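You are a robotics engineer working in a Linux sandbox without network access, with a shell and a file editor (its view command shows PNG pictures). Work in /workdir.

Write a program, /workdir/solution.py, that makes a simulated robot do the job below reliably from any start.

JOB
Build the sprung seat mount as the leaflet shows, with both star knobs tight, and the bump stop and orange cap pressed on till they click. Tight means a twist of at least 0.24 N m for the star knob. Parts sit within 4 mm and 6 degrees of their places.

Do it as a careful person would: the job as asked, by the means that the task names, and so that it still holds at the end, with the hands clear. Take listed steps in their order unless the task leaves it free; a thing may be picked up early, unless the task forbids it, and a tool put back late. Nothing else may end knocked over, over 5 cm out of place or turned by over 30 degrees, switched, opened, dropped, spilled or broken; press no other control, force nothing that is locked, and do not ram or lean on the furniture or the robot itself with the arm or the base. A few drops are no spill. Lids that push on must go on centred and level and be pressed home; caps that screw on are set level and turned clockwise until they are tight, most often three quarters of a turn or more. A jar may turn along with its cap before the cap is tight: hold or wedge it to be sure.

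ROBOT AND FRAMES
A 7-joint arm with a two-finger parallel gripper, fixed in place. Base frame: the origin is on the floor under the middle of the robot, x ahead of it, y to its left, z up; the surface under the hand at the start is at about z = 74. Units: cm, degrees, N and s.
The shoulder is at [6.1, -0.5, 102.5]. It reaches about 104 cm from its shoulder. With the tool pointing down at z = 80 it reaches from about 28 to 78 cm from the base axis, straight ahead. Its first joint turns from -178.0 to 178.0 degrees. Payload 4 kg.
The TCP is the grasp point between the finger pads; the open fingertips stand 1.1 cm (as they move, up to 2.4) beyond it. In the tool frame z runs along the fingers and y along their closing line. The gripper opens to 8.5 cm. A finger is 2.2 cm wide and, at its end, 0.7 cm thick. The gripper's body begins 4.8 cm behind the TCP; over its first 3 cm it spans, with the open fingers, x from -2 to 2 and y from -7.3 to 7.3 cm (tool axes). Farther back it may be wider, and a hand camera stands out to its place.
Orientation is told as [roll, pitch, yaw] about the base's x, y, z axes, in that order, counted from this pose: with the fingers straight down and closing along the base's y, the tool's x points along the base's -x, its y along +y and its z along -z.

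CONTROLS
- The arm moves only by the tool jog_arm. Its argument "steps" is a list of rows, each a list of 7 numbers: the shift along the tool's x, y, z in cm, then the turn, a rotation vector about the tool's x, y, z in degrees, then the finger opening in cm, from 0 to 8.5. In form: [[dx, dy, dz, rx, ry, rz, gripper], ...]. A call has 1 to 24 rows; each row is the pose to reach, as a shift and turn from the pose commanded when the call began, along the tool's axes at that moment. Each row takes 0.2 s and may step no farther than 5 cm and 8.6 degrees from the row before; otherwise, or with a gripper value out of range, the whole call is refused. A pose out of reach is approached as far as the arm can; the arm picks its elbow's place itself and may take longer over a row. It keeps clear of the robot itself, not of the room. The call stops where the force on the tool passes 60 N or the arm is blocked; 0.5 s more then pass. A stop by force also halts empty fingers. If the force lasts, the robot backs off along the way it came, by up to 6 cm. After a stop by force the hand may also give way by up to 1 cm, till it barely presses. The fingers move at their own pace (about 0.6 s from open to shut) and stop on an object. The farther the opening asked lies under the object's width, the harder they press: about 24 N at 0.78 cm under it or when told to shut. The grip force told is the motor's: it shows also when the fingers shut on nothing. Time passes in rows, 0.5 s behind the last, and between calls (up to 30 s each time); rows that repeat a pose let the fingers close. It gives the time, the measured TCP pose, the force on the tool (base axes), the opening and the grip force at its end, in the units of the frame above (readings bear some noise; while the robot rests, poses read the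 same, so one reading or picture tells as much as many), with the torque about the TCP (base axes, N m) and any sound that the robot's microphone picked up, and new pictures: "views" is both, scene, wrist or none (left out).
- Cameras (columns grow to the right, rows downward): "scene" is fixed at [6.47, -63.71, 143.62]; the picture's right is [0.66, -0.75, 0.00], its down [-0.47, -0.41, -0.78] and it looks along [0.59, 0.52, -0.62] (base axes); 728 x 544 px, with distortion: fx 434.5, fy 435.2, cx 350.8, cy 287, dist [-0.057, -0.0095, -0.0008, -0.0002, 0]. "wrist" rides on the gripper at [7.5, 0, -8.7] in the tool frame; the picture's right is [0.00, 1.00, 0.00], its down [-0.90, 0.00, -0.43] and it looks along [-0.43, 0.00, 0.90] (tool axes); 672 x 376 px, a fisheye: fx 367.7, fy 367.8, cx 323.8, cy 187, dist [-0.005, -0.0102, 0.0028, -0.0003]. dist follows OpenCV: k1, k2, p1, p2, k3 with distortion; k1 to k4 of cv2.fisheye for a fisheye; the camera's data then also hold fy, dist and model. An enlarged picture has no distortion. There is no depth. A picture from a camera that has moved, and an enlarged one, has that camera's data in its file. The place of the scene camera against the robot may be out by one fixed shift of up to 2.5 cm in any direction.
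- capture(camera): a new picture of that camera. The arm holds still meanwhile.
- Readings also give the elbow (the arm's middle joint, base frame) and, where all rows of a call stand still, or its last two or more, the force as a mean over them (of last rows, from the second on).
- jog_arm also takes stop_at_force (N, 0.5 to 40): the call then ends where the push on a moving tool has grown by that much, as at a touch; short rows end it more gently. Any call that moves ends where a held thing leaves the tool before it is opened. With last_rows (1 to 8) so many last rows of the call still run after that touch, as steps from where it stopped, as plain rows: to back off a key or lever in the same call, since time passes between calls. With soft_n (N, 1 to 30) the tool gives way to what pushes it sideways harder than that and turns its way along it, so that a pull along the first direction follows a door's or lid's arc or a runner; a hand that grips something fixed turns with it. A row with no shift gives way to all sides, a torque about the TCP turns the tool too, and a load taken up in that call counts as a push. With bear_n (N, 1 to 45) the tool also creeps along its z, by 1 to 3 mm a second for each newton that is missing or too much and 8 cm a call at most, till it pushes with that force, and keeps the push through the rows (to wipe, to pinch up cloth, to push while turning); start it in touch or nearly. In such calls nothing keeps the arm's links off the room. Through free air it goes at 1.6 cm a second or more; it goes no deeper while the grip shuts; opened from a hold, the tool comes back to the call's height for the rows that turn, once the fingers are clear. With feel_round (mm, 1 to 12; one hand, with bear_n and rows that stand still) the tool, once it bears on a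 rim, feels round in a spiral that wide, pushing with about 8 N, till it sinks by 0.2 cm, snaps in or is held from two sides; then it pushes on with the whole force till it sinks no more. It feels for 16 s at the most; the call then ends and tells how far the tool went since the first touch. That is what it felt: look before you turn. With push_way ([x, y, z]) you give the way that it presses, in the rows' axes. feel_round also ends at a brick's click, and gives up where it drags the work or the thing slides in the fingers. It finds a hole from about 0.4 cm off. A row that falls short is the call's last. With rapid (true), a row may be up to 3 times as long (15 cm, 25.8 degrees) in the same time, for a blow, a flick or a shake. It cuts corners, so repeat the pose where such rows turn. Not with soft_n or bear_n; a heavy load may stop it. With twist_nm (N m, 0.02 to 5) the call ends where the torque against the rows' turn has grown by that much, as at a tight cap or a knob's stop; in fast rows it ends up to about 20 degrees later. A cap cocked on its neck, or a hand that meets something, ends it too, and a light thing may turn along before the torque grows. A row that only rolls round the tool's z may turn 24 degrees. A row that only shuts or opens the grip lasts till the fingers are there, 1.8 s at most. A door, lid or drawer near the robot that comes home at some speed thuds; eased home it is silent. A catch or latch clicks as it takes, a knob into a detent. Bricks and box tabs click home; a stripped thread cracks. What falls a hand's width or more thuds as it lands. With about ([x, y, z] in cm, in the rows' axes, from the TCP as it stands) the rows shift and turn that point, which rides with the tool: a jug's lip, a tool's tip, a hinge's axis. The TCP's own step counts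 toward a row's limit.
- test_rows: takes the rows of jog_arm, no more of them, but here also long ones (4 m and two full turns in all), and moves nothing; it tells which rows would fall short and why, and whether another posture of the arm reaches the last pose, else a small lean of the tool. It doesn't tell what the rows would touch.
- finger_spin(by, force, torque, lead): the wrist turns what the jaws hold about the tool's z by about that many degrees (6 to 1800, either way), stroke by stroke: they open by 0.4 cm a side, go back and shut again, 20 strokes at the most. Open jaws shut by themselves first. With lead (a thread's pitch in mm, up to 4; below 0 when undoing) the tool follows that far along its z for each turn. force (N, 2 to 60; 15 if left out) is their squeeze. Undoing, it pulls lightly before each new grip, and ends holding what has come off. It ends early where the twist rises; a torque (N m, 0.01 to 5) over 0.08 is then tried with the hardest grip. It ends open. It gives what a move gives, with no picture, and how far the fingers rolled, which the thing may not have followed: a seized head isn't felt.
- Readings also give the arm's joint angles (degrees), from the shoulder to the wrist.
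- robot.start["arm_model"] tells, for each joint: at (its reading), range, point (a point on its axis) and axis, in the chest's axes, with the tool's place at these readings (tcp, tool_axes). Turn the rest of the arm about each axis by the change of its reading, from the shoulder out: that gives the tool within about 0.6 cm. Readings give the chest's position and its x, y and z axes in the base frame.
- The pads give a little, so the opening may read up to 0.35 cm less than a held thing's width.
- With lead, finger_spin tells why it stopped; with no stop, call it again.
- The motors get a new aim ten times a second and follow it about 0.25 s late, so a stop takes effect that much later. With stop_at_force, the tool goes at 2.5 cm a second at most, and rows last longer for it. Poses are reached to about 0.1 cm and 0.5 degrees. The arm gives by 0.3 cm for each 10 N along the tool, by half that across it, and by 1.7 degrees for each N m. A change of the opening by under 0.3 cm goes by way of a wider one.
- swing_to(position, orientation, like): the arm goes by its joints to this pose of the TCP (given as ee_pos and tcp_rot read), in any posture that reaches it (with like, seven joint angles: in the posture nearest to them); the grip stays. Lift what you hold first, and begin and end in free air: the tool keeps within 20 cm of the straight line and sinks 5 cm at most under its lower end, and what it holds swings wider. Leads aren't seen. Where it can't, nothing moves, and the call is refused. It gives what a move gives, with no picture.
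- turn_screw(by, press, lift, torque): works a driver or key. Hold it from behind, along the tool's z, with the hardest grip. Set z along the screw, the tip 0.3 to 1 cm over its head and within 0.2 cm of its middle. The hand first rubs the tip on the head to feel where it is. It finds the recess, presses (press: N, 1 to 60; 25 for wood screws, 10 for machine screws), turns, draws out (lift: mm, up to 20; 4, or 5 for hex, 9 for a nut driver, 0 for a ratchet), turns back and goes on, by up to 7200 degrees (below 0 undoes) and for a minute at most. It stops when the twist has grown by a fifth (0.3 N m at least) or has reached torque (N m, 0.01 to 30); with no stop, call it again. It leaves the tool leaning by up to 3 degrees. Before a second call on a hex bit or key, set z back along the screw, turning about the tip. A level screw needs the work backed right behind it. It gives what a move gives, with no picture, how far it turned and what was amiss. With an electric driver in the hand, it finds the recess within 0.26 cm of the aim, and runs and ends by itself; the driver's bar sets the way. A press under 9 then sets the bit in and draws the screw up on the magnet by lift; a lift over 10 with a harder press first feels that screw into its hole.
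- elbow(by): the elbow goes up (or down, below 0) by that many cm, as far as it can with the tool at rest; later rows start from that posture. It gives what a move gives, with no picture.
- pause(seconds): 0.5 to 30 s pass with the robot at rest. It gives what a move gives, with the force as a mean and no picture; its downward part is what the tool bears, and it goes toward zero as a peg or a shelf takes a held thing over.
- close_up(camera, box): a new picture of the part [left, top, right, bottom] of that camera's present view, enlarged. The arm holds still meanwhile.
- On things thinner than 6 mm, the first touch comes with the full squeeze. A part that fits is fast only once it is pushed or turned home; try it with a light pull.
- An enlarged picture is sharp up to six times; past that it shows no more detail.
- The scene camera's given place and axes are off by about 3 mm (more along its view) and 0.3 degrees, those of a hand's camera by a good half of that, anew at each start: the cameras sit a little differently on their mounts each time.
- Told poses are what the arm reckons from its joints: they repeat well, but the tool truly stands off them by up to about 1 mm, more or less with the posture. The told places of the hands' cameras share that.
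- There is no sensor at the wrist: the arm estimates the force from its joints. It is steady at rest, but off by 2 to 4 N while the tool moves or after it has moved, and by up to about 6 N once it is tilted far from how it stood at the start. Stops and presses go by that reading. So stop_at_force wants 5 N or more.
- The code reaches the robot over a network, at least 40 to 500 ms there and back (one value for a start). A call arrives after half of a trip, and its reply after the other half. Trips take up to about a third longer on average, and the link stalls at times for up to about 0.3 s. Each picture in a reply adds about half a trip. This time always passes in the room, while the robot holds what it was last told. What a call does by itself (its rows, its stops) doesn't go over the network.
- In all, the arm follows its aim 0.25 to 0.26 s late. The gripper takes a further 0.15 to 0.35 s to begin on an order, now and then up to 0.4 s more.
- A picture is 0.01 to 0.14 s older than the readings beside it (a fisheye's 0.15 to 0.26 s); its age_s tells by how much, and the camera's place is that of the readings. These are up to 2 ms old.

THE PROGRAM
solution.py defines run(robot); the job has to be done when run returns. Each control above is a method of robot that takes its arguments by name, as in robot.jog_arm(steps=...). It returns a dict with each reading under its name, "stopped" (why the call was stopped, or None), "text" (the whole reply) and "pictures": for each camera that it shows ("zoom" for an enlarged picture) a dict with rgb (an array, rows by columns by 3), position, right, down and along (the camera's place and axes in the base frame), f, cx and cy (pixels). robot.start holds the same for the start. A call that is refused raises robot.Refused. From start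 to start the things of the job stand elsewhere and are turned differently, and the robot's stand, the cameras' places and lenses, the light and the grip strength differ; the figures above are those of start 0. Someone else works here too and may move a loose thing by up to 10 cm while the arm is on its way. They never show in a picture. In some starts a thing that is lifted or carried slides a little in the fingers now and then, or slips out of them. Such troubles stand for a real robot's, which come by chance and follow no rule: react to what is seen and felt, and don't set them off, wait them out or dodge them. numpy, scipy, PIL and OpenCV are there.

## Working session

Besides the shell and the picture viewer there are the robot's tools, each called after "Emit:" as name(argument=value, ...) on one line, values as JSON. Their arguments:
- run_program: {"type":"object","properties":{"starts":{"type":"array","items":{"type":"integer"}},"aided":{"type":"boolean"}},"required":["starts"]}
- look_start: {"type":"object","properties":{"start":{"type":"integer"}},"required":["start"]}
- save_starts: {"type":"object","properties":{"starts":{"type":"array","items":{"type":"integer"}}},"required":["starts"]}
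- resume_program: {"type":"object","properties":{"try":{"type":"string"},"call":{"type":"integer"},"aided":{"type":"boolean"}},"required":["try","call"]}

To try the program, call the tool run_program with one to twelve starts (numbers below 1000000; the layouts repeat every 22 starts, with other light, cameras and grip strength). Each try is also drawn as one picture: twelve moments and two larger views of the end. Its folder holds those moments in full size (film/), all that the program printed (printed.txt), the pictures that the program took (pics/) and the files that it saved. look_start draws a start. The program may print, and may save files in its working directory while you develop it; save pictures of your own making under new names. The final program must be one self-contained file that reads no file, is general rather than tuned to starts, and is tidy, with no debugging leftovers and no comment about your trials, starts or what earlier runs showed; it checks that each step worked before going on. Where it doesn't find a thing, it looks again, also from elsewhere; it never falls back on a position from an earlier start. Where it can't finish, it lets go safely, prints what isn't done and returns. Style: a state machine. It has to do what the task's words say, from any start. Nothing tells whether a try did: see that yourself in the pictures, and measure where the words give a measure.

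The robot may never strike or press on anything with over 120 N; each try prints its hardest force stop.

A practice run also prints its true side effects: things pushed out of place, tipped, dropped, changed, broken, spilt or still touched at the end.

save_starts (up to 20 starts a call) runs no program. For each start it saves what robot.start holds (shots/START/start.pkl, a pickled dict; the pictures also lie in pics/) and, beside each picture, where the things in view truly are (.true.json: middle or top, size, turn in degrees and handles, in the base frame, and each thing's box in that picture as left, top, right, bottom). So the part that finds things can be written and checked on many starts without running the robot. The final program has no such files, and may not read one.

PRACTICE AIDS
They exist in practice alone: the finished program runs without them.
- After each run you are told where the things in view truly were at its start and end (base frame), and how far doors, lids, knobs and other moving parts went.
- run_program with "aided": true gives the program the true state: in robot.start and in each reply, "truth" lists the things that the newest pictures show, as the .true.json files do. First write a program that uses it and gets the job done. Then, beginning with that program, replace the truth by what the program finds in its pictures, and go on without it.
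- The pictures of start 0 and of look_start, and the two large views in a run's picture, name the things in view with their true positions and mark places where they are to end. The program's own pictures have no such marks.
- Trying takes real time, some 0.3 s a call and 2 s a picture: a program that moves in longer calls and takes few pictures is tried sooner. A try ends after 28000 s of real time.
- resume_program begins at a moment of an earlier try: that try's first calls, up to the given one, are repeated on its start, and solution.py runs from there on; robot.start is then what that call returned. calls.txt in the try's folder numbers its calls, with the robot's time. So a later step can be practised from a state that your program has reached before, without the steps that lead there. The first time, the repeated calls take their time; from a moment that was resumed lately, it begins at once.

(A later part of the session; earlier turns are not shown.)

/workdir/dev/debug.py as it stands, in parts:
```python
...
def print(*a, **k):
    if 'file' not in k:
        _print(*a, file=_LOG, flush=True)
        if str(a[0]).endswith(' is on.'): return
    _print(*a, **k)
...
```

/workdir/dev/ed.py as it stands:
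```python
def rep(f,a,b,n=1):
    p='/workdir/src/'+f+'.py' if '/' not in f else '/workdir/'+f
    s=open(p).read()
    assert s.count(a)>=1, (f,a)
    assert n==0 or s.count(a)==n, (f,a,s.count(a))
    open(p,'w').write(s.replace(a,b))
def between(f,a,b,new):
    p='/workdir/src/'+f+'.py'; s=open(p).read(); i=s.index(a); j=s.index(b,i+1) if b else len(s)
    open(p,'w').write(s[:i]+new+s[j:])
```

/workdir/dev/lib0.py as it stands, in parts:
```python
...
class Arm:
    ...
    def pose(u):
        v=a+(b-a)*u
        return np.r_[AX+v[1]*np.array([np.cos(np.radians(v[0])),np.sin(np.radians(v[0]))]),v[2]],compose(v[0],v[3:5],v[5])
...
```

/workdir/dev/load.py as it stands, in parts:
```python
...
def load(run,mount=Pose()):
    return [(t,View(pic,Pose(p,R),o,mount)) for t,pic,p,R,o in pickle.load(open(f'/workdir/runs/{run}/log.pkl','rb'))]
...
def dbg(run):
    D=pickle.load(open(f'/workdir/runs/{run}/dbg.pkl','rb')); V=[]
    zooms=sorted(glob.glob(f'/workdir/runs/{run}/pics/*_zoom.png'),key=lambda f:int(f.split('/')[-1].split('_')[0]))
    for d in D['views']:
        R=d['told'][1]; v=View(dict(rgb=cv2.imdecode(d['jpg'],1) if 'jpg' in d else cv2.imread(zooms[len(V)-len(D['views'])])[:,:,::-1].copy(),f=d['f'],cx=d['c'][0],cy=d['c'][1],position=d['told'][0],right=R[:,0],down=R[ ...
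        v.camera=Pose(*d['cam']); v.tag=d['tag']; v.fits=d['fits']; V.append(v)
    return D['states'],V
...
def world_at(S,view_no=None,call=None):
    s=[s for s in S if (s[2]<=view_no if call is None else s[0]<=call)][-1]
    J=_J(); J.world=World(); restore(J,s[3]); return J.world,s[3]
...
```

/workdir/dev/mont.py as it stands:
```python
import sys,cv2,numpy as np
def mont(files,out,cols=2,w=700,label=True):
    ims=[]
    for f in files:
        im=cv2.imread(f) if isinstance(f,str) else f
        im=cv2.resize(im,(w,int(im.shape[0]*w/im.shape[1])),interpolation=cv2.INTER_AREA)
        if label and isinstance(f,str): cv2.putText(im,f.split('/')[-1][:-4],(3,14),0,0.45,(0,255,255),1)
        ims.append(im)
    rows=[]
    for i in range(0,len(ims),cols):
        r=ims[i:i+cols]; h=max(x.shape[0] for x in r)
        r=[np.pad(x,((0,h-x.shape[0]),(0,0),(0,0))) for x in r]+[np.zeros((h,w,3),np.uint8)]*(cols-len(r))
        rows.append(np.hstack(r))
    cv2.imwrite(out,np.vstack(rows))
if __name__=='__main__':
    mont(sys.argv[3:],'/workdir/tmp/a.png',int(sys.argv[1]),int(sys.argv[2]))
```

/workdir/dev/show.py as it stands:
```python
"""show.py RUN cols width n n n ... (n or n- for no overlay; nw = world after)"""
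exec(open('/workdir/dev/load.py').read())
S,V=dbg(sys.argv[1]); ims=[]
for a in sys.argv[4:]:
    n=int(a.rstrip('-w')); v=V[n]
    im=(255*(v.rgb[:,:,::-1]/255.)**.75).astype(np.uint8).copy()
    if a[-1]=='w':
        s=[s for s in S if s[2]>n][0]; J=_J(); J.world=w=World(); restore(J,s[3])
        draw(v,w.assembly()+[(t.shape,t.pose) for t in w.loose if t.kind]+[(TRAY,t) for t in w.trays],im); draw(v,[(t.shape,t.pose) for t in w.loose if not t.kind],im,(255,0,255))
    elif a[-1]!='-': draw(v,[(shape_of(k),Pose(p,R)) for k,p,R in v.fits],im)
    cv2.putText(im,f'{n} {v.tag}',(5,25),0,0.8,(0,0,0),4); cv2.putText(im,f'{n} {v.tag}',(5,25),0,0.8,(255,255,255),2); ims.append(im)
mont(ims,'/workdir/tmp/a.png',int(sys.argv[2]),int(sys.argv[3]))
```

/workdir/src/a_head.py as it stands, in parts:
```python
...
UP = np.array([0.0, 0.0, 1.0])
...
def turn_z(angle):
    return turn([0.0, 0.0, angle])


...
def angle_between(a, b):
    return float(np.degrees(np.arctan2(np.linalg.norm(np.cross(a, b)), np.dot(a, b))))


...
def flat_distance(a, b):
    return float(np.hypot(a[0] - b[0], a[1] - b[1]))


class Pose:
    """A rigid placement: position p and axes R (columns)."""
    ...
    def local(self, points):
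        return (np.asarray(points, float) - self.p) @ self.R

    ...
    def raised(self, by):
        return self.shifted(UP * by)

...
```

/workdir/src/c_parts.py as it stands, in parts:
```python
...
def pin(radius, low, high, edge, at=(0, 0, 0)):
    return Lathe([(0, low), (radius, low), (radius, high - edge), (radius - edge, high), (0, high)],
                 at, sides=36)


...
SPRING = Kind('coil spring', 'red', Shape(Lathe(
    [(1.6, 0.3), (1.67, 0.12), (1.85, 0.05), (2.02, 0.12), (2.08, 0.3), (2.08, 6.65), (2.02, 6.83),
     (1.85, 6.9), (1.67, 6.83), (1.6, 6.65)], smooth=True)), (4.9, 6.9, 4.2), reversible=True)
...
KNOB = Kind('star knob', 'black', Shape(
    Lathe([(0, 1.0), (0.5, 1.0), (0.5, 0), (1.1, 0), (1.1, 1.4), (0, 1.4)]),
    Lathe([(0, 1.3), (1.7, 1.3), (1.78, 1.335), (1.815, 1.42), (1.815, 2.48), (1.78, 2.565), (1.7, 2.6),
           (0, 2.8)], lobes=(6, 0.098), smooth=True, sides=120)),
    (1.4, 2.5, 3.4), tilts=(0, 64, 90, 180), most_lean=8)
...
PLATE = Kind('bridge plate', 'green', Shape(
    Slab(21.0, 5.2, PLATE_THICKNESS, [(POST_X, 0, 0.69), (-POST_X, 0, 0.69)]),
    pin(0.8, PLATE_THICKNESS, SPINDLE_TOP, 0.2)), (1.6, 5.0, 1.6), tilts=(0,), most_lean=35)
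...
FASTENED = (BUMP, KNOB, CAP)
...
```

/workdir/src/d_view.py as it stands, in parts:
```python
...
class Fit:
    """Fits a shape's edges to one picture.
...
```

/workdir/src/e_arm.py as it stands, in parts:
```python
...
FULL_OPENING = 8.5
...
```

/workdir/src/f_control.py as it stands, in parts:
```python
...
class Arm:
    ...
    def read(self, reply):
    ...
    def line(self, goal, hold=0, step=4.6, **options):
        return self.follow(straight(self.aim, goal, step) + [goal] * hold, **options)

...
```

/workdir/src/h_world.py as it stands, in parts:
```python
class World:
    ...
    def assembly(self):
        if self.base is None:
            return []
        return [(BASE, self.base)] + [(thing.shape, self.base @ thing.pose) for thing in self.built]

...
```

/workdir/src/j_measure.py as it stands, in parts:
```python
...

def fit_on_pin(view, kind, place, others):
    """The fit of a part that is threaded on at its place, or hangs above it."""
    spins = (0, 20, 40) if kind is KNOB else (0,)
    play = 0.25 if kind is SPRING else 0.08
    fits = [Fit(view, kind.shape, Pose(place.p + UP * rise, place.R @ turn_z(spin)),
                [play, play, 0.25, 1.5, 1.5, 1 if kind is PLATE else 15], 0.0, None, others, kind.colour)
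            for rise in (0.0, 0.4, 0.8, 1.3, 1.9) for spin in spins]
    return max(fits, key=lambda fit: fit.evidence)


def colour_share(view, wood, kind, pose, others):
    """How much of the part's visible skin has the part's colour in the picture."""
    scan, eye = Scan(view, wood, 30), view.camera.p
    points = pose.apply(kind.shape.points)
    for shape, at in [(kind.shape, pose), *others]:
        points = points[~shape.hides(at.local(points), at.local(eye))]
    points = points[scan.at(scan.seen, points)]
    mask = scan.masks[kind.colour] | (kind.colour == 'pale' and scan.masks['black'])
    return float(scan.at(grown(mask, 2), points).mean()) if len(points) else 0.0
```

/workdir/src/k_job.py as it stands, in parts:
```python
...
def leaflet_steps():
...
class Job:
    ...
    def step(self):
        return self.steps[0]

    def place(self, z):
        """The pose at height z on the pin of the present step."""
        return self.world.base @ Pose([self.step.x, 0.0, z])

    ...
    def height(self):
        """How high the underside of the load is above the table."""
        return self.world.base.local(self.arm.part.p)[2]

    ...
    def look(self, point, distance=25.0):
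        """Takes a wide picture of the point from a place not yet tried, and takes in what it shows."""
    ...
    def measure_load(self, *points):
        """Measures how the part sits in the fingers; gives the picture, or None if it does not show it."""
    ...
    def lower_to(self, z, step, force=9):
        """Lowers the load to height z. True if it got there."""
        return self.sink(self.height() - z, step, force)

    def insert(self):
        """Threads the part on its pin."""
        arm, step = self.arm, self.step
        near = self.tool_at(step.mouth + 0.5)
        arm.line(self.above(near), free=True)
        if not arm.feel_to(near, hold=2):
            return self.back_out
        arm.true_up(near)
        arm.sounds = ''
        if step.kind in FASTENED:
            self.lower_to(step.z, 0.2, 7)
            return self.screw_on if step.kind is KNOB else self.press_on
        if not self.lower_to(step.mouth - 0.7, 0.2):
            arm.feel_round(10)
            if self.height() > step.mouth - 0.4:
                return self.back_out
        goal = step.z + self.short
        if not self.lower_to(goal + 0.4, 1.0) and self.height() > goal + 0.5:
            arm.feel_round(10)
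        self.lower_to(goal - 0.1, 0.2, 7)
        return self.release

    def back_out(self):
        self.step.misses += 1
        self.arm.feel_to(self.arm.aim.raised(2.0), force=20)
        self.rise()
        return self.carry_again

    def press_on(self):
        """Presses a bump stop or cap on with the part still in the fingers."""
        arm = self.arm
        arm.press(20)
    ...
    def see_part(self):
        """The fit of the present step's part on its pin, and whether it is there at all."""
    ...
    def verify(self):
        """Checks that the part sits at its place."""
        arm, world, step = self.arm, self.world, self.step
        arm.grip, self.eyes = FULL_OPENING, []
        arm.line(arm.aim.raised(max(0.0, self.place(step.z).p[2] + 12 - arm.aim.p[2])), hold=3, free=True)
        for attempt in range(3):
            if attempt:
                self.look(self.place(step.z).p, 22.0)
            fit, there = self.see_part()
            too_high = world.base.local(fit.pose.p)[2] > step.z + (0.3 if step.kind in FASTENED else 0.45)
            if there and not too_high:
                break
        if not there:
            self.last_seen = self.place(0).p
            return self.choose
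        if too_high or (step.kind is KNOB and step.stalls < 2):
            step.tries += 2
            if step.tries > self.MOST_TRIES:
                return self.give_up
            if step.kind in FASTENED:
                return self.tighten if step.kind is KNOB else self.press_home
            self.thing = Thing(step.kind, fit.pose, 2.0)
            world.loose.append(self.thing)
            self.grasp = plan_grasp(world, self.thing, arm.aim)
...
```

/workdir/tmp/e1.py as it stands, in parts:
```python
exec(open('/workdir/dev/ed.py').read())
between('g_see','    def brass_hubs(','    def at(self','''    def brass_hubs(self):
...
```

Emit:
run_program(starts=[44,49,55,58])

```text
start 44: the program ran to its end; ended at 1346 s after 611 calls; force stops 0; side effects: none; picture: runs/030_start44/film.png
truly, at the start (base frame, cm): mount base middle [49.2, -4.4, 80.1], turned 88.0 degrees; spring seat middle [39.1, 20.9, 75.3], turned -47.0 degrees; coil spring middle [65.3, 12.8, 77.5], turned 106.0 degrees; guide bush middle [53.2, 15.7, 75.3], turned -72.0 degrees; rebound buffer middle [36.1, -24.0, 75.1], turned 28.0 degrees; spring seat middle [32.9, 30.7, 75.3], turned 76.0 degrees; coil spring middle [52.8, 26.2, 77.9], turned 88.0 degrees; guide bush middle [56.5, 43.6, 74.9], turned -40.0 degrees; rebound buffer middle [67.3, -26.1, 74.7], turned 176.0 degrees; bridge plate middle [31.1, 0.1, 77.8], turned 91.0 degrees; bearing race middle [49.1, -44.1, 74.8], turned -155.0 degrees; ball cage middle [28.1, -18.0, 74.4], turned -173.0 degrees; seat flange middle [53.8, -32.5, 75.4], turned 170.0 degrees; star knob middle [42.0, -29.9, 75.8], turned -133.0 degrees; star knob middle [42.0, -52.6, 75.4], turned 138.0 degrees; bump stop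 middle [62.2, 3.2, 76.0], turned 147.0 degrees
truly, at the end (base frame, cm): mount base middle [49.2, -4.8, 80.1], turned 88.0 degrees; spring seat middle [49.4, 3.2, 75.7], turned -68.0 degrees; coil spring middle [49.1, -12.7, 79.1], turned 74.0 degrees; guide bush middle [49.4, 3.2, 82.5], turned 116.0 degrees; rebound buffer middle [49.5, 3.2, 84.6], turned 65.0 degrees; spring seat middle [49.0, -12.7, 75.7], turned 3.0 degrees; coil spring middle [49.3, 3.2, 79.1], turned 50.0 degrees; rebound buffer middle [49.1, -12.8, 84.7], turned -177.0 degrees; bridge plate middle [49.2, -4.8, 86.0], turned 88.0 degrees; bearing race middle [49.3, -4.7, 84.4], turned -149.0 degrees; seat flange middle [49.2, -4.7, 86.7], turned -139.0 degrees; star knob middle [49.5, 3.2, 86.7], turned 65.0 degrees; star knob middle [49.0, -12.8, 86.8], turned 69.0 degrees; bump stop middle [49.2, -4.8, 76.8], turned 167.0 degrees; pivot cap middle [49.2, -4.8, 88.7], turned 38.0 degrees; plate rest middle [33.6, -7.0, 74.7], turned -72.0 degrees
#37 SPOIL aim spring seat
#43 back_out spring seat
#45 carry_again spring seat
#99 SPOIL press bump stop
#101 press_home bump stop
#122 SPOIL aim coil spring
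#128 STOP stopped in row 2: it sank and bears again, or is held from two sides; the commanded pose is now the measured o
#158 SPOIL block guide bush find
A move failed: spoilt
#158 get_free guide bush
#172 SPOIL block guide bush carry
A move failed: spoilt
#172 get_free guide bush
#175 carry_again guide bush
#226 SPOIL aim bridge plate
#232 back_out bridge plate
#234 carry_again bridge plate
#310 SPOIL aim star knob
#317 back_out star knob
#319 carry_again star knob
#339 STOP it turns too hard, or the strokes slip, at about 0.46 N m
#381 SPOIL block bearing race find
A move failed: spoilt
#381 get_free bearing race
#395 SPOIL block bearing race carry
A move failed: spoilt
#395 get_free bearing race
#398 carry_again bearing race
#425 SPOIL aim ball cage
#432 STOP stopped in row 2: it sank and bears again, or is held from two sides; the commanded pose is now the measured o
#454 make_room ball cage
#454 nudge ball cage
#475 make_room ball cage
#475 nudge ball cage
#508 make_room ball cage
#508 nudge ball cage
#517 make_room ball cage
#517 nudge ball cage
#602 SPOIL press orange cap
#604 press_home orange cap
The seat mount is built.
calls 611 pics 194 t 1346 real 2390 cpu 147 MB 349

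start 49: the program ran to its end; ended at 1253 s after 573 calls; force stops 0; side effects: none; picture: runs/030_start49/film.png
truly, at the start (base frame, cm): mount base middle [49.8, -2.4, 80.1], turned -91.0 degrees; spring seat middle [54.3, 42.7, 75.3], turned 100.0 degrees; coil spring middle [63.1, 6.6, 77.5], turned -163.0 degrees; guide bush middle [46.2, 43.8, 75.3], turned 177.0 degrees; rebound buffer middle [51.0, -33.6, 75.1], turned 10.0 degrees; spring seat middle [28.4, 28.7, 74.9], turned 81.0 degrees; coil spring middle [34.9, 41.4, 77.9], turned 74.0 degrees; guide bush middle [61.3, 19.3, 75.1], turned 153.0 degrees; rebound buffer middle [41.0, -23.7, 75.1], turned 71.0 degrees; bridge plate middle [32.0, -8.2, 78.0], turned -67.0 degrees; bearing race middle [60.7, -11.5, 74.4], turned -157.0 degrees; ball cage middle [58.3, -39.1, 74.8], turned 21.0 degrees; seat flange middle [53.5, -24.5, 75.4], turned -90.0 degrees; star knob middle [49.5, -40.7, 75.8], turned -156.0 degrees; star knob middle [46.3, -52.6, 75.4], turned -10.0 degrees; bump stop middle [39.2, 12.5, 76.0], turned 170.0 degrees
truly, at the end (base frame, cm): mount base middle [49.9, -2.3, 80.1], turned -92.0 degrees; spring seat middle [49.6, -10.3, 75.7], turned 35.0 degrees; coil spring middle [49.7, -10.2, 79.1], turned 68.0 degrees; rebound buffer middle [50.3, 5.7, 84.7], turned 53.0 degrees; spring seat middle [50.2, 5.7, 75.7], turned 46.0 degrees; coil spring middle [50.3, 5.6, 79.1], turned 18.0 degrees; guide bush middle [50.3, 5.6, 82.5], turned -38.0 degrees; rebound buffer middle [49.7, -10.4, 84.6], turned 99.0 degrees; bridge plate middle [49.9, -2.4, 86.0], turned -92.0 degrees; seat flange middle [49.9, -2.4, 86.7], turned -65.0 degrees; star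 knob middle [50.3, 5.6, 86.8], turned 78.0 degrees; star knob middle [49.6, -10.3, 86.7], turned 109.0 degrees; bump stop middle [49.9, -2.3, 76.8], turned 169.0 degrees; pivot cap middle [49.9, -2.4, 88.6], turned -176.0 degrees; plate rest middle [35.0, 0.0, 74.7], turned -90.0 degrees; leaflet middle [82.2, -8.0, 87.3], turned -87.0 degrees
#37 SPOIL aim spring seat
#91 SPOIL press bump stop
#93 press_home bump stop
#114 SPOIL aim coil spring
#123 STOP stopped in row 2: it sank and bears again, or is held from two sides; the commanded pose is now the measured o
#145 STOP stopped in row 7: the held thing left the tool; the commanded pose is now the measured one
The coil spring slipped out of the fingers.
#151 search coil spring
#167 set_down coil spring
#196 SPOIL block guide bush find
A move failed: spoilt
#196 get_free guide bush
#210 SPOIL block guide bush carry
A move failed: spoilt
#210 get_free guide bush
#214 carry_again guide bush
#265 SPOIL aim bridge plate
#272 back_out bridge plate
#274 carry_again bridge plate
#316 search rebound buffer
#358 SPOIL aim star knob
#365 back_out star knob
#367 carry_again star knob
#423 STOP it turns too hard, or the strokes slip, at about 0.57 N m
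#428 SPOIL block bearing race find
A move failed: spoilt
#428 get_free bearing race
#442 SPOIL block bearing race carry
A move failed: spoilt
#442 get_free bearing race
#445 carry_again bearing race
#472 SPOIL aim ball cage
#477 STOP stopped in row 2: it sank and bears again, or is held from two sides; the commanded pose is now the measured o
#481 STOP stopped in row 2: it sank and bears again, or is held from two sides; the commanded pose is now the measured o
#559 SPOIL press orange cap
#561 press_home orange cap
The seat mount is built.
calls 573 pics 157 t 1253 real 2273 cpu 74 MB 344

start 55: the program ran to its end; ended at 810 s after 297 calls; force stops 0; side effects: none; picture: runs/030_start55/film.png
truly, at the start (base frame, cm): mount base middle [53.7, 33.5, 80.1], turned -41.0 degrees; spring seat middle [33.7, 41.1, 75.3], turned -132.0 degrees; coil spring middle [32.2, 65.2, 77.9], turned 26.0 degrees; guide bush middle [57.3, 50.5, 74.9], turned -81.0 degrees; rebound buffer middle [44.7, 14.7, 74.7], turned 122.0 degrees; spring seat middle [21.0, 48.5, 75.3], turned -149.0 degrees; coil spring middle [17.2, 66.0, 77.5], turned 165.0 degrees; guide bush middle [30.3, 55.3, 75.3], turned -153.0 degrees; rebound buffer middle [57.0, 15.9, 74.7], turned 180.0 degrees; bridge plate middle [46.0, 24.8, 78.0], turned -45.0 degrees; bearing race middle [67.5, 38.9, 74.4], turned -153.0 degrees; ball cage middle [93.3, 2.2, 74.4], turned -64.0 degrees; seat flange middle [68.6, 16.6, 75.4], turned -126.0 degrees; star knob middle [76.8, -9.7, 75.4], turned 132.0 degrees; star knob middle [88.0, 28.4, 75.4], turned 37.0 degrees; bump stop middle [38.8, 51.7, 76.4], turned -27.0 degrees
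truly, at the end (base frame, cm): mount base middle [53.8, 33.9, 80.1], turned -42.0 degrees; spring seat middle [47.9, 39.2, 75.7], turned -151.0 degrees; coil spring middle [48.2, 38.2, 86.1], turned 44.0 degrees; guide bush middle [57.3, 50.5, 74.9], turned -81.0 degrees; rebound buffer middle [44.7, 14.7, 74.7], turned 122.0 degrees; spring seat middle [59.7, 28.6, 75.7], turned 170.0 degrees; coil spring middle [47.8, 39.4, 79.1], turned 124.0 degrees; guide bush middle [30.3, 55.3, 75.3], turned -153.0 degrees; rebound buffer middle [57.0, 15.9, 74.7], turned 180.0 degrees; bridge plate middle [46.0, 24.8, 78.0], turned -45.0 degrees; bearing race middle [67.5, 38.9, 74.4], turned -153.0 degrees; ball cage middle [93.3, 2.2, 74.4], turned -64.0 degrees; seat flange middle [68.6, 16.6, 75.4], turned -126.0 degrees; star knob middle [76.8, -9.7, 75.4], turned 132.0 degrees; star knob middle [88.0, 28.4, 75.4], turned 37.0 degrees; bump stop middle [53.8, 33.9, 76.8], turned -74.0 degrees
#37 SPOIL aim spring seat
#43 back_out spring seat
#45 carry_again spring seat
#99 SPOIL press bump stop
#101 press_home bump stop
#123 SPOIL aim coil spring
#163 STOP stopped in row 2: it sank and bears again, or is held from two sides; the commanded pose is now the measured o
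#169 search coil spring
#190 make_room coil spring
#199 make_room coil spring
#208 make_room coil spring
#208 nudge coil spring
#217 make_room coil spring
#217 nudge coil spring
#226 snagged coil spring
#235 snagged coil spring
#242 make_room coil spring
#242 nudge coil spring
#288 make_room coil spring
DEV ABORT coil spring
calls 297 pics 121 t 809 real 1386 cpu 393 MB 354

start 58: the program ran to its end; ended at 1223 s after 498 calls; force stops 0; side effects: none; picture: runs/030_start58/film.png
truly, at the start (base frame, cm): mount base middle [43.5, 35.7, 80.1], turned -42.0 degrees; spring seat middle [20.8, 53.5, 75.3], turned 144.0 degrees; coil spring middle [13.1, 57.4, 77.9], turned 48.0 degrees; guide bush middle [27.1, 35.8, 74.9], turned 15.0 degrees; rebound buffer middle [59.6, 36.5, 74.7], turned -41.0 degrees; spring seat middle [6.1, 50.9, 75.3], turned 105.0 degrees; coil spring middle [22.4, 29.4, 77.5], turned -29.0 degrees; guide bush middle [9.3, 68.5, 74.9], turned 16.0 degrees; rebound buffer middle [63.5, 1.2, 75.1], turned 58.0 degrees; bridge plate middle [37.6, 23.1, 78.0], turned -36.0 degrees; bearing race middle [73.7, 25.5, 74.4], turned 26.0 degrees; ball cage middle [36.0, 14.0, 74.4], turned -143.0 degrees; seat flange middle [56.8, 19.1, 75.4], turned 138.0 degrees; star knob middle [44.9, 0.0, 75.4], turned 2.0 degrees; star knob middle [62.2, -10.2, 75.4], turned 90.0 degrees; bump stop middle [44.9, 50.9, 76.0], turned -102.0 degrees
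truly, at the end (base frame, cm): mount base middle [43.9, 35.6, 80.1], turned -43.0 degrees; spring seat middle [49.8, 30.1, 75.7], turned 106.0 degrees; coil spring middle [49.8, 30.1, 79.1], turned -2.0 degrees; guide bush middle [38.0, 41.0, 82.5], turned -127.0 degrees; rebound buffer middle [38.1, 41.1, 84.7], turned -27.0 degrees; spring seat middle [38.0, 41.0, 75.7], turned 76.0 degrees; coil spring middle [37.9, 41.0, 79.1], turned -30.0 degrees; rebound buffer middle [49.8, 30.1, 84.6], turned 94.0 degrees; bridge plate middle [44.1, 35.6, 86.0], turned -43.0 degrees; bearing race middle [44.1, 35.6, 84.4], turned -41.0 degrees; ball cage middle [43.4, 37.1, 87.2], turned -145.0 degrees; seat flange middle [56.8, 19.1, 75.4], turned 138.0 degrees; star knob middle [38.1, 41.0, 86.8], turned -176.0 degrees; star knob middle [49.8, 30.1, 86.7], turned -64.0 degrees; bump stop middle [43.9, 35.6, 76.8], turned -134.0 degrees; pivot cap middle [75.4, -4.2, 74.8], turned 6.0 degrees
#37 SPOIL aim spring seat
#91 SPOIL press bump stop
#93 press_home bump stop
#114 SPOIL aim coil spring
#153 SPOIL block guide bush find
A move failed: spoilt
#153 get_free guide bush
#167 SPOIL block guide bush carry
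A move failed: spoilt
#167 get_free guide bush
#170 carry_again guide bush
#221 SPOIL aim bridge plate
#226 STOP stopped in row 2: it sank and bears again, or is held from two sides; the commanded pose is now the measured o
#230 STOP stopped in row 2: it sank and bears again, or is held from two sides; the commanded pose is now the measured o
#299 SPOIL aim star knob
#306 back_out star knob
#308 carry_again star knob
#370 SPOIL block bearing race find
A move failed: spoilt
#370 get_free bearing race
#384 SPOIL block bearing race carry
A move failed: spoilt
#384 get_free bearing race
#387 carry_again bearing race
#414 SPOIL aim ball cage
#434 search ball cage
#438 search ball cage
#450 search ball cage
#462 survey ball cage
#478 search ball cage
#490 search ball cage
DEV ABORT ball cage
calls 498 pics 147 t 1223 real 2172 cpu 80 MB 389
```

```bash
cd /workdir; awk '/== insert #123/,/== find/' runs/030_start55/log.txt | cut -c1-175 | grep -v "cpu\|^   [-+] " | head -40; echo ......; awk '/== insert #414/,/== search/' runs/030_start58/log.txt | cut -c1-175 | grep -v "cpu\|^   [-+] " | head -44;  echo ......; awk '/== insert #425/,/== verify/' runs/030_start44/log.txt | cut -c1-175 | grep -v "cpu\|^   [-+] " | head -40
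```

```text
== insert #123 coil spring try 1
#123 SPOIL aim coil spring
   #124 t266 insert<<module> p[48.67 39.87 95.24] F[ 1.5 -1.8 -2.8] op4.12 g22 q3 -44 q7 26
   #125 t267 feel_to<insert p[48.63 39.93 93.84] F[ 0.8 -1.4 -2.3] op4.12 g22 q3 -45 q7 24
   #126 t270 feel_to<sink p[48.61 40.09 93.28] F[ 0.3  0.  -0.8] op4.12 g22 q3 -44 q7 24 touch
   #127 t272 feel_to<sink p[48.6  40.13 93.23] F[2.3 0.1 6.7] op4.12 g22 q3 -44 q7 24
   #128 t277 feel_to<sink p[48.55 39.76 83.45] F[ 0.  -2.9  0.3] op4.05 g20 q3 -40 q7 21 touch
   #129 t278 feel_to<sink p[48.55 39.76 83.45] F[-1.7 -5.7  4.8] op4.05 g20 q3 -40 q7 21
   #130 t280 feel_to<sink p[48.63 39.87 83.17] F[-0.7 -0.3 -2.3] op4.05 g20 q3 -40 q7 21 touch
   #131 t281 feel_to<sink p[48.59 39.91 83.14] F[-0.6 -1.9  5.1] op4.05 g20 q3 -40 q7 21
== release #131 coil spring try 1
   #132 t283 set_grip<let_go p[48.58 39.91 83.14] F[ 0.4 -0.8 -0.7] op5.24 g0 q3 -40 q7 21
   #133 t284 rise<release p[48.61 39.87 90.37] F[ 0.5 -0.9 -0.9] op5.24 g0 q3 -42 q7 24
== verify #133 coil spring try 1
   #134 t287 verify<<module> p[48.52 39.9  90.37] F[ 1.9 -1.  -0.8] op8.53 g0 q3 -42 q7 24
   picture 38 #135 verify f1524
   fit_on_pin coil spring at[7.99 0.08 2.02] axis[ 0. -0.  1.] sup 0.22 agr 0.22 seen 0.92 ev 1
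   colour_share 0.641851106639839
   #136 t289 travel<_bad_travel p[47.52 35.89 89.31] F[ 0.7 -0.5 -1.4] op8.53 g0 q3 -42 q7 25
   picture 39 #137 verify f363
   fit_base [53.81 33.87 73.99] 137.44 sup 0.89 framed 0.77 seen 0.60 ev 335
   picture 40 #138 verify f1418
   fit_on_pin coil spring at[7.96 0.   1.57] axis[0.01 0.   1.  ] sup 0.32 agr 0.32 seen 0.95 ev 6
   colour_share 0.5853658536585366
   #139 t294 travel<_bad_travel p[46.75 32.92 90.64] F[ 0.9 -1.8 -0.3] op8.53 g0 q3 -41 q7 -2
   picture 41 #140 verify f363
   fit_base [53.82 33.86 73.99] 137.45 sup 0.87 framed 0.75 seen 0.60 ev 298
   picture 42 #141 verify f1485
   fit_on_pin coil spring at[ 8.11 -0.02  2.37] axis[-0.  0.  1.] sup 0.36 agr 0.36 seen 0.95 ev 14
   colour_share 0.6880907372400756
== choose #141 coil spring try 1
== find #141 coil spring try 2
......
== insert #414 ball cage try 1
#414 SPOIL aim ball cage
   #415 t1082 insert<<module> p[43.66 36.55 92.96] F[-0.9  1.1 -0.9] op4.67 g32 q3 -12 q7 -105
   #416 t1083 feel_to<insert p[43.65 36.58 91.38] F[-0.8  0.6 -0.7] op4.67 g32 q3 -12 q7 -105
   #417 t1085 feel_to<sink p[43.66 36.65 90.83] F[-1.2 -1.   0.1] op4.65 g31 q3 -12 q7 -105 touch
   #418 t1087 feel_to<sink p[43.66 36.63 90.8 ] F[-2.  -0.1  8.3] op4.65 g31 q3 -12 q7 -105
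   #419 t1089 feel_to<sink p[43.69 36.48 89.49] F[-1.7  0.1 -0.7] op4.65 g31 q3 -12 q7 -105 touch
   #420 t1090 feel_to<sink p[43.64 36.7  88.51] F[-1.5  1.8 -0.5] op4.65 g31 q3 -11 q7 -105 touch
   #421 t1092 feel_to<sink p[43.62 36.68 88.51] F[-1.9  2.7 -0.3] op4.65 g31 q3 -11 q7 -105 touch
   #422 t1109 feel_round<insert p[43.99 36.65 88.44] F[-1.5  1.9  6.7] op4.65 g31 q3 -10 q7 -104 the tool went since the first touch: [0.38, -0.02, -0.04]
   #423 t1110 ease_off<feel_round p[43.82 36.52 88.44] F[-0.3  5.3  2.8] op4.65 g32 q3 -10 q7 -104
   #424 t1112 feel_to<sink p[43.79 36.5  88.45] F[-0.4  3.   1. ] op4.65 g31 q3 -10 q7 -104 touch
== release #424 ball cage try 1
   #425 t1113 set_grip<let_go p[43.92 36.42 88.44] F[-0.6  0.7  0.3] op5.88 g0 q3 -10 q7 -104
   #426 t1114 rise<release p[43.9  36.42 92.66] F[-0.1 -1.  -1.2] op5.88 g0 q3 -10 q7 -103
== verify #426 ball cage try 1
   #427 t1116 verify<<module> p[43.96 36.42 96.86] F[-0.8 -0.7  1. ] op8.53 g0 q3 -10 q7 -103
   picture 112 #428 verify f1743
   fit_on_pin ball cage at[-0.07 -0.08 10.82] axis[-0.01 -0.01  1.  ] sup 0.64 agr 0.64 seen 0.72 ev 46
   colour_share 0.10526315789473684
   #429 t1118 travel<_bad_travel p[42.03 37.86 97.92] F[-0.9  0.3 -0.8] op8.53 g0 q3 -12 q7 -98
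   picture 113 #430 verify f363
   fit_base [44.12 35.62 74.08] 137.50 sup 0.92 framed 1.00 seen 0.28 ev 212
   picture 114 #431 verify f1702
   fit_on_pin ball cage at[ 0.02 -0.1  10.08] axis[0. 0. 1.] sup 0.88 agr 0.88 seen 0.57 ev 84
   colour_share 0.07643312101910828
   #432 t1121 travel<_bad_travel p[41.22 41.25 96.64] F[ 0.1  0.  -0.5] op8.53 g0 q3 -6 q7 -107
   picture 115 #433 verify f363
   fit_base [44.11 35.74 74.07] 137.49 sup 0.98 framed 1.00 seen 0.24 ev 206
   picture 116 #434 verify f1705
   fit_on_pin ball cage at[ 0.04 -0.02 10.48] axis[ 0.   -0.01  1.  ] sup 0.60 agr 0.60 seen 0.63 ev 44
   colour_share 0.20218579234972678
== choose #434 ball cage try 1
== search #434 ball cage try 2
......
== insert #425 ball cage try 1
#425 SPOIL aim ball cage
   #426 t1031 insert<<module> p[49.77 -5.81 92.9 ] F[0.6 1.4 0. ] op4.64 g29 q3 -12 q7 -56
   #427 t1033 feel_to<insert p[49.77 -5.75 91.62] F[1.5 1.5 0.2] op4.64 g29 q3 -11 q7 -55
   #428 t1035 feel_to<sink p[49.81 -5.83 90.82] F[1.1 0.2 8. ] op4.64 g29 q3 -11 q7 -55
   #429 t1036 feel_to<sink p[49.78 -5.81 90.24] F[ 2.   1.6 -0.6] op4.64 g29 q3 -11 q7 -55 touch
   #430 t1037 feel_to<sink p[49.77 -5.81 89.59] F[1.1 0.9 0.9] op4.64 g29 q3 -11 q7 -55 touch
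   #431 t1039 feel_to<sink p[49.8  -5.79 89.51] F[ 1.7  0.8 -0.3] op4.64 g29 q3 -11 q7 -55 touch
   #432 t1047 feel_round<insert p[50.56 -6.64 87.58] F[ 1.1 -1.8  6.3] op4.64 g29 q3 -10 q7 -53 the tool went since the first touch: [0.76, -0.78, -1.91] stopped in row 2: it 
#432 STOP stopped in row 2: it sank and bears again, or is held from two sides; the commanded pose is now the measured o
   #433 t1048 ease_off<feel_round p[50.58 -6.64 87.76] F[ 0.8  1.6 -0.8] op4.64 g29 q3 -10 q7 -53
   #434 t1050 feel_to<sink p[50.59 -6.63 87.59] F[0.4 2.  0.5] op4.64 g29 q3 -10 q7 -53 touch
   #435 t1051 feel_to<sink p[50.6  -6.63 87.59] F[0.  1.6 0.9] op4.64 g29 q3 -10 q7 -52 touch
== release #435 ball cage try 1
   #436 t1052 set_grip<let_go p[50.6  -6.63 87.59] F[0.4 1.6 0.4] op5.89 g0 q3 -10 q7 -53
   #437 t1053 rise<release p[50.55 -6.62 92.52] F[ 0.3  2.2 -1. ] op5.89 g0 q3 -10 q7 -52
== verify #437 ball cage try 1
```

```bash
cd /workdir; python dev/show.py 030_start55 3 400 38 40 42; cp tmp/a.png tmp/b1.png;  python dev/show.py 030_start58 3 400 112- 114- 116-; python -c "
import cv2,numpy as np
cv2.imwrite('/workdir/tmp/a.png',np.vstack([cv2.imread('/workdir/tmp/b1.png'),cv2.imread('/workdir/tmp/a.png')]))"; grep -h "fit_on_pin coil" runs/02[347]_*/log.txt | awk '{for(i=1;i<=NF;i++) if($i=="agr") printf "%s ", $(i+1)}' | tr ' ' '\n' | sort -n | tr '\n' ' '
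```

```text
0.84 0.86 0.86 0.89 0.89 0.90 0.90 0.90 0.91 0.91 0.91 0.91 0.92 0.92 0.92 0.93 0.94 0.95 0.95 0.95 0.95 0.95 0.96 0.96 0.96 0.96 0.96 0.96 0.97 0.97 0.97 0.98 0.98 0.98 0.98 0.98 0.98 0.99 1.00 1.00 
```

View /workdir/tmp/a.png

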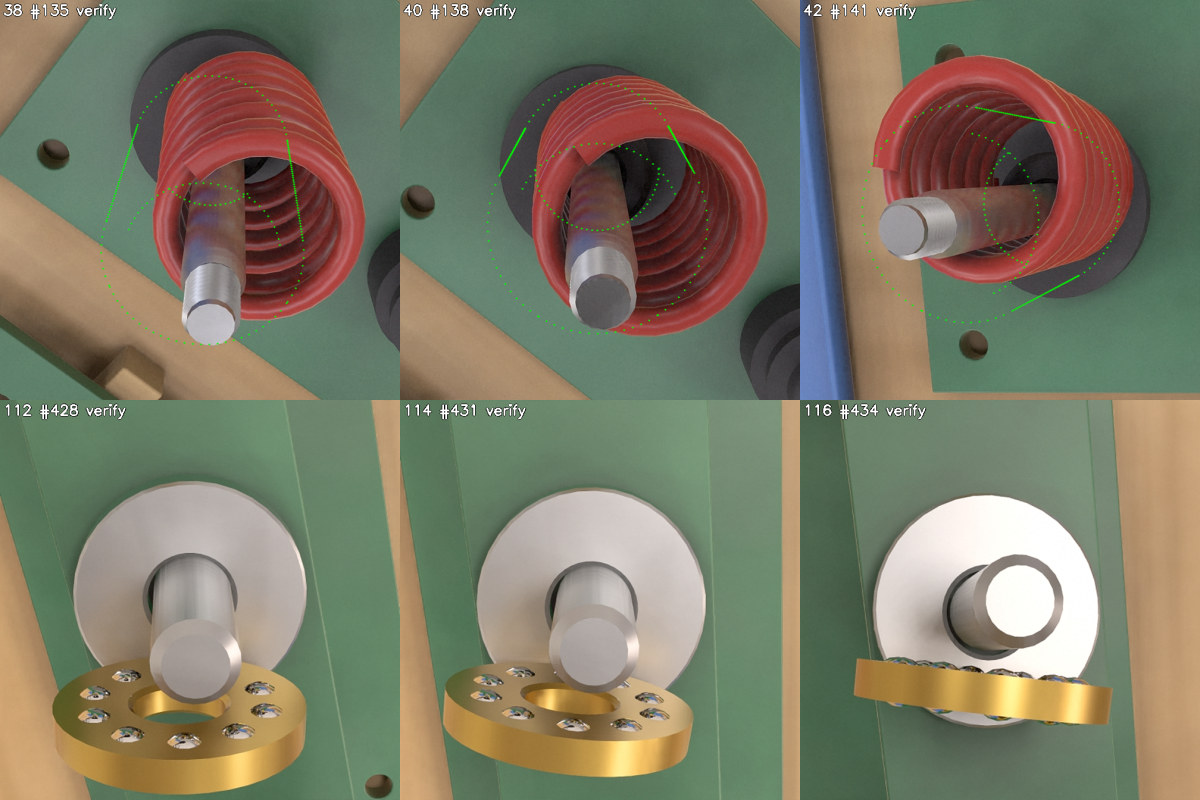

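```bash
cd /workdir; cat > tmp/t3.py <<'E'
exec(open('/workdir/dev/load.py').read())
import collections,re
steps=leaflet_steps(); R=collections.defaultdict(list); slides=[]; V=collections.defaultdict(list)
for run in sorted(glob.glob('/workdir/runs/02[347]_*')):
    S=pickle.load(open(run+'/dbg.pkl','rb'))['states']; log=open(run+'/log.txt').read()
    for a in S:
        if a[1]=='release':
            d=a[3]; st=steps[len(steps)-d['left']]; base=Pose(*d['base'])
            m=[x for x in re.finditer(r'#(\d+) t\d+ \S+ p\[([^\]]*)\]',log) if int(x[1])<=a[0]][-1]
            tool=Pose(np.array(m[2].split(),float),d['aim'][1]); q=base.local((tool@Pose(*d['load'][1])).p)
            R[st.kind.name].append((q[2]-st.z-d['short'],np.hypot(q[0]-st.x,q[1]),d['short']))
    for a,b in zip(S,S[1:]):
        if a[1]=='carry' and b[1]=='insert':
            A,B=Pose(*a[3]['load'][1]),Pose(*b[3]['load'][1]); dd=np.linalg.norm(A.p-B.p)
            if dd>0.15: slides.append((a[3]['load'][0],np.round(B.p-A.p,2),round(angle_between(A.axis,B.axis))))
    for m in re.finditer(r'fit_on_pin (.*?) at\[([^\]]*)\]',log):
        q=np.array(m[2].split(),float); V[m[1]].append(np.hypot(min(abs(abs(q[0])-8),abs(q[0])),q[1]))
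for k,v in R.items(): v=np.array(v); print(k,len(v),'high',np.round(np.percentile(v[:,0],[0,50,90,100]),2),'off',np.round(np.percentile(v[:,1],[50,90,100]),2),'short',np.round(np.percentile(v[:,2],[0,50,100]),1),'seen off max %.2f'%max(V[k]))
print(slides)
E
python tmp/t3.py
```

```text
spring seat 40 high [-0.16 -0.09 -0.03  0.01] off [0.04 0.08 0.1 ] short [3.6 3.9 3.9] seen off max 0.13
bump stop 20 high [-0.07 -0.02  0.01  0.05] off [0.04 0.07 0.1 ] short [0. 0. 0.] seen off max 0.06
coil spring 40 high [-0.18  0.03  0.16  0.23] off [0.05 0.11 0.15] short [0. 0. 0.] seen off max 0.23
guide bush 40 high [-0.08  0.02  0.08  0.14] off [0.05 0.08 0.1 ] short [0. 0. 0.] seen off max 0.11
bridge plate 20 high [-0.07 -0.02  0.04  0.05] off [0.05 0.07 0.08] short [0. 0. 0.] seen off max 0.09
rebound buffer 40 high [-0.09 -0.01  0.11  0.19] off [0.04 0.08 0.09] short [0.  0.  0.3] seen off max 0.11
bearing race 20 high [-0.11 -0.01  0.06  0.09] off [0.1  0.15 0.16] short [0.  0.  0.3] seen off max 0.14
ball cage 20 high [-0.16 -0.05  0.01  0.06] off [0.09 0.15 0.18] short [0. 0. 0.] seen off max 0.15
seat flange 20 high [-0.07  0.    0.05  0.11] off [0.1  0.16 0.21] short [0. 0. 0.] seen off max 0.24
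orange cap 20 high [-0.37 -0.01  0.08  0.13] off [0.08 0.15 0.25] short [0. 0. 0.] seen off max 0.21
[('seat flange', array([0.01, 0.06, 0.22]), 0), ('bump stop', array([-0.05,  0.  ,  0.57]), 0), ('star knob', array([-0.11, -0.05,  0.13]), 0), ('seat flange', array([-0.06, -0.02,  0.21]), 0), ('star knob', array([-0.03,  0.13,  0.07]), 0), ('rebound buffer', array([-0.12,  0.11,  0.12]), 0), ('star knob', array([-0.05,  0.01,  0.53]), 1), ('coil spring', array([-0.12,  0.02,  0.44]), 2), ('coil spring', array([-0.12, -0.09,  0.15]), 0), ('star knob', array([0.09, 0.11, 0.14]), 1), ('seat flange', array([-0.1 ,  0.02,  0.18]), 0), ('coil spring', array([ 0.06,  0.02, -0.17]), 1), ('bump stop', array([0.01, 0.01, 0.15]), 1), ('coil spring', array([-0.18,  0.04, -0.01]), 3), ('spring seat', array([0.11, 0.02, 0.2 ]), 2), ('coil spring', array([-0.07,  0.07,  0.25]), 2), ('coil spring', array([-0.11,  0.06,  0.25]), 2), ('coil spring', array([-0.11, -0.04,  0.14]), 2), ('seat flange', array([-0.03,  0.02,  0.26]), 0), ('star knob', array([-0.15, -0.12,  0.28]), 3), ('star knob', array([-0.09, -0.07, -0.12]), 0), ('coil spring', array([ 0.21, -0.  , -0.12]), 1), ('bearing race', array([-0.12, -0.02,  0.21]), 0), ('orange cap', array([-0.09,  0.  , -0.25]), 0), ('coil spring', array([ 0.05, -0.07, -0.23]), 1), ('seat flange', array([ 0.03, -0.01,  0.2 ]), 0), ('star knob', array([-0.13,  0.08,  0.03]), 0)]
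```

```bash
cd /workdir; python - <<'E'
exec(open('/workdir/dev/ed.py').read())
between('j_measure','def fit_on_pin(','def colour_share(','''def fit_on_pin(view, kind, place, others):
    """The fit of a part that is threaded on at its place, or hangs above it. A spring may also stand off centre."""
    spins = (0, 20, 40) if kind is KNOB else (0,)
    play, searches = (0.25, (0.0, 1.2)) if kind is SPRING else (0.08, (0.0,))
    fits = [Fit(view, kind.shape, Pose(place.p + UP * rise, place.R @ turn_z(spin)),
                [play, play, 0.25, 1.5, 1.5, 1 if kind is PLATE else 15], search, None, others, kind.colour)
            for rise in (0.0, 0.4, 0.8, 1.3, 1.9) for spin in spins for search in searches]
    return max(fits, key=lambda fit: fit.evidence)


''')
rep('k_job',"""        self.lower_to(goal - 0.1, 0.2, 7)
        return self.release

    def back_out(self):
""","""        self.lower_to(goal - 0.1, 0.2, 7)
        return self.release if self.seated(goal) or step.misses > 2 else self.back_out

    def seated(self, z):
        \"\"\"Whether the part in the fingers has come down to height z, upright and centred on its pin.\"\"\"
        self.measure_load()
        part = self.arm.part
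        return part.tilt < 12 and self.height() < z + 0.45 and flat_distance(part.p, self.place(z).p) < 0.55

    def back_out(self):
        \"\"\"Draws the part off again, to measure it anew.\"\"\"
""")
E
cat > tmp/t4.py <<'E'
exec(open('/workdir/dev/load.py').read())
def go(run,ns=None):
    S,V=dbg(run)
    for n,v in enumerate(V):
        if (ns is None or n in ns) and v.tag.endswith('verify') and v.fits and v.fits[0][0]=='coil spring':
            w,d=world_at(S,n); st=leaflet_steps()[-d['left']]; f=fit_on_pin(v,SPRING,w.base@Pose([st.x,0,st.z]),w.assembly())
            print(run,n,w.base.local(f.pose.p),'was',w.base.local(v.fits[0][1]),'agr %.2f'%f.agreement)
go('030_start55',(38,40,42))
for r in ('030_start44','030_start58','027_start41','027_start36','024_start4','023_start1'): go(r)
E
python tmp/t4.py
```

```text
030_start55 38 [ 7.677 -0.835  1.754] was [7.991 0.084 2.019] agr 0.94
030_start55 40 [ 7.781 -1.069  2.526] was [ 8.064 -0.514  1.594] agr 0.99
030_start55 42 [ 7.753 -1.089  2.735] was [ 8.201 -0.544  2.385] agr 0.93
030_start44 38 [7.615 0.177 1.712] was [7.619 0.178 1.74 ] agr 0.95
030_start44 45 [-7.89  -0.105  1.71 ] was [-7.942 -0.089  1.39 ] agr 0.97
030_start58 36 [ 7.842 -0.096  1.807] was [ 7.843 -0.096  1.802] agr 0.94
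030_start58 43 [-8.037 -0.057  1.916] was [-8.037 -0.057  1.916] agr 0.98
027_start41 40 [8.03  0.067 1.822] was [8.03  0.067 1.822] agr 0.93
027_start41 51 [-8.112 -0.196  1.717] was [-8.109 -0.196  1.716] agr 0.97
027_start36 36 [ 8.034 -0.029  1.681] was [ 8.034 -0.029  1.681] agr 0.96
027_start36 43 [-7.995 -0.055  1.712] was [-7.995 -0.055  1.712] agr 0.98
024_start4 36 [ 8.079 -0.104  1.442] was [ 8.137 -0.149  1.774] agr 0.95
024_start4 43 [-8.154 -0.032  1.595] was [-8.154 -0.032  1.595] agr 0.97
023_start1 36 [ 8.003 -0.045  1.523] was [ 7.999 -0.12   1.788] agr 0.98
023_start1 43 [-7.988 -0.116  1.811] was [-7.988 -0.116  1.811] agr 0.95
```

```bash
cd /workdir; python - <<'E'
exec(open('/workdir/dev/ed.py').read())
rep('k_job',"""        arm.grip, self.eyes = FULL_OPENING, []
        arm.line(arm.aim.raised(max(0.0, self.place(step.z).p[2] + 12 - arm.aim.p[2])), hold=3, free=True)
        for attempt in range(3):
            if attempt:
                self.look(self.place(step.z).p, 22.0)
            fit, there = self.see_part()
            too_high = world.base.local(fit.pose.p)[2] > step.z + (0.3 if step.kind in FASTENED else 0.45)
            if there and not too_high:
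                break
""","""        arm.grip, self.eyes = FULL_OPENING, []
        arm.line(arm.aim.raised(max(0.0, self.place(step.z).p[2] + 12 - arm.aim.p[2])), hold=3, free=True)
        for attempt in range(3):
            if attempt:
                self.look(self.place(step.z).p, 22.0)
            fit, there = self.see_part()
            x, y, z = self.place(step.z).local(fit.pose.p)
            home = z < (0.3 if step.kind in FASTENED else 0.45) and np.hypot(x, y) < 0.6
            if there and home:
                break
""")
rep('k_job',"        if too_high or (step.kind is KNOB and step.stalls < 2):","        if not home or (step.kind is KNOB and step.stalls < 2):")
E
awk '/SPOIL aim coil/,/is on/' runs/030_start49/log.txt | grep -v "cpu\|^   [-+] " | cut -c1-170 | head -32; echo; awk '/== search #316/,/== approach/' runs/030_start49/log.txt | grep -v "cpu\|#[0-9]* t[0-9]" | cut -c1-130 | head -20; grep -n "rebound buffer \[" runs/030_start49/log.txt | head
```

```text
#114 SPOIL aim coil spring
   #115 t212 insert<<module> p[51.66  5.57 95.56] F[-2.5 -1.5  0.1] op4.04 g33 q3 -42 q7 68
   #116 t214 feel_to<insert p[51.67  5.67 94.09] F[-2.2 -1.8 -0.3] op4.04 g32 q3 -41 q7 67
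   #117 t216 feel_to<sink p[51.65  5.65 93.62] F[-0.7 -2.5 -0.1] op4.04 g32 q3 -41 q7 67 touch
   #118 t217 feel_to<sink p[51.66  5.66 93.62] F[-1.2 -2.   0.6] op4.04 g33 q3 -41 q7 67 touch
   #119 t236 feel_round<insert p[50.82  5.61 85.61] F[-1.7 -1.4  4.2] op4.04 g33 q3 -36 q7 62 the tool went since the first touch: [-0.85, -0.04, -8.0]
   #120 t238 ease_off<feel_round p[50.78  5.65 85.69] F[-3.6 -1.6 -0.6] op4.04 g34 q3 -36 q7 62
   #121 t239 feel_to<sink p[50.77  5.54 84.05] F[-3.9 -1.3  0.8] op4.04 g33 q3 -35 q7 61 touch
   #122 t240 feel_to<sink p[50.79  5.56 84.05] F[-5.2 -0.6  0.2] op4.04 g33 q3 -35 q7 61 touch
   #123 t250 feel_round<insert p[50.34  5.64 82.99] F[-3.2 -1.6  6.7] op4.04 g33 q3 -34 q7 60 the tool went since the first touch: [-0.51, 0.07, -1.03] stopped in row 2: 
#123 STOP stopped in row 2: it sank and bears again, or is held from two sides; the commanded pose is now the measured o
   #124 t251 ease_off<feel_round p[50.32  5.63 83.24] F[-0.8 -1.7 -1. ] op4.04 g33 q3 -34 q7 60
   #125 t252 feel_to<sink p[50.37  5.64 83.01] F[-0.8 -2.4  3.6] op4.04 g33 q3 -34 q7 60
== release #125 coil spring try 1
   #126 t253 set_grip<let_go p[50.34  5.63 82.84] F[-1.  -1.6  2.4] op5.2 g0 q3 -34 q7 60
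   #127 t254 rise<release p[50.36  5.68 90.26] F[-1.3 -1.5  0.9] op5.2 g0 q3 -38 q7 65
== verify #127 coil spring try 1
   #128 t256 verify<<module> p[50.36  5.69 90.25] F[-1.5 -1.1  1. ] op8.52 g0 q3 -38 q7 65
   picture 36 #129 verify f1483
   fit_on_pin coil spring at[ 7.92 -0.1   1.51] axis[ 0.01 -0.02  1.  ] sup 0.39 agr 0.39 seen 0.92 ev 20
   colour_share 0.8071570576540755
   #130 t258 travel<_bad_travel p[50.81 -0.82 89.52] F[-1.  -2.1  1. ] op8.52 g0 q3 -48 q7 87
   picture 37 #131 verify f363
   fit_base [50.01 -2.26 73.95] 88.65 sup 0.57 framed 0.86 seen 0.70 ev 172
   fit_base [50.09 -2.29 73.92] 88.02 sup 0.89 framed 0.85 seen 0.70 ev 360
   picture 38 #132 verify f1572
   fit_on_pin coil spring at[ 7.91 -0.02  1.49] axis[ 0.01 -0.01  1.  ] sup 1.00 agr 1.00 seen 0.92 ev 109
   colour_share 1.0
The coil spring is on.

== search #316 rebound buffer try 1
#316 search rebound buffer
   picture 90 #318 search f363
   fit_base [50.1  -2.37 73.97] 88.04 sup 0.78 framed 1.00 seen 0.42 ev 197
   - bearing race [ 60.7 -11.5  74.4] t0 s1.73 d11
   + rebound buffer [ 35.9 -31.7  75.1] t0 s1.50 d2
   + bearing race [ 60.7 -11.5  74.4] t0 s1.67 d14
== choose #318 rebound buffer try 1
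== find #318 rebound buffer try 2
   picture 91 #320 find f363
   fit_base [50.17 -2.44 74.  ] 88.07 sup 0.84 framed 0.21 seen 0.19 ev 126
   picture 92 #321 find f1524
   plan_grasp rebound buffer [ 35.9 -31.8  75.1] t0 s1.86 d61 -> [-46.82  43.64  76.98   0.06   0.01  -2.71] op 4.8 w 3.0 cost 0.0
   - orange cap [ 28.6 -38.2  74.8] t0 s1.49 d9
   - rebound buffer [ 35.9 -31.7  75.1] t0 s1.50 d2
   + orange cap [ 28.6 -38.2  74.8] t0 s1.59 d11
   + rebound buffer [ 35.9 -31.8  75.1] t0 s1.86 d61
   + ?pale [ 29.2 -31.9  75.2] t0 s0.00 d27
== approach #321 rebound buffer try 2
30:   + rebound buffer [ 51.  -33.6  75.1] t0 s1.48 d9
31:   + rebound buffer [ 41.  -23.7  75.1] t0 s1.45 d8
179:   + rebound buffer [45.5 10.2 76.3] t97 s1.14 d23
299:   - rebound buffer [45.5 10.2 76.3] t97 s1.14 d23
674:   plan_grasp rebound buffer [ 41.  -23.7  75.1] t0 s1.85 d60 -> [-34.13  42.25  76.99   0.01  -0.03   4.45] op 4.8 w 3.0 cost 0.03
675:   - rebound buffer [ 41.  -23.7  75.1] t0 s1.45 d8
678:   + rebound buffer [ 41.  -23.7  75.1] t0 s1.85 d60
692:   plan_grasp rebound buffer [ 51.  -33.6  75.1] t0 s1.87 d61 -> [-36.79  56.15  76.99   0.08  -0.06  -2.55] op 4.8 w 3.0 cost 0.03
694:   - rebound buffer [ 51.  -33.6  75.1] t0 s1.48 d9
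698:   - rebound buffer [ 41.  -23.7  75.1] t0 s1.85 d0
```

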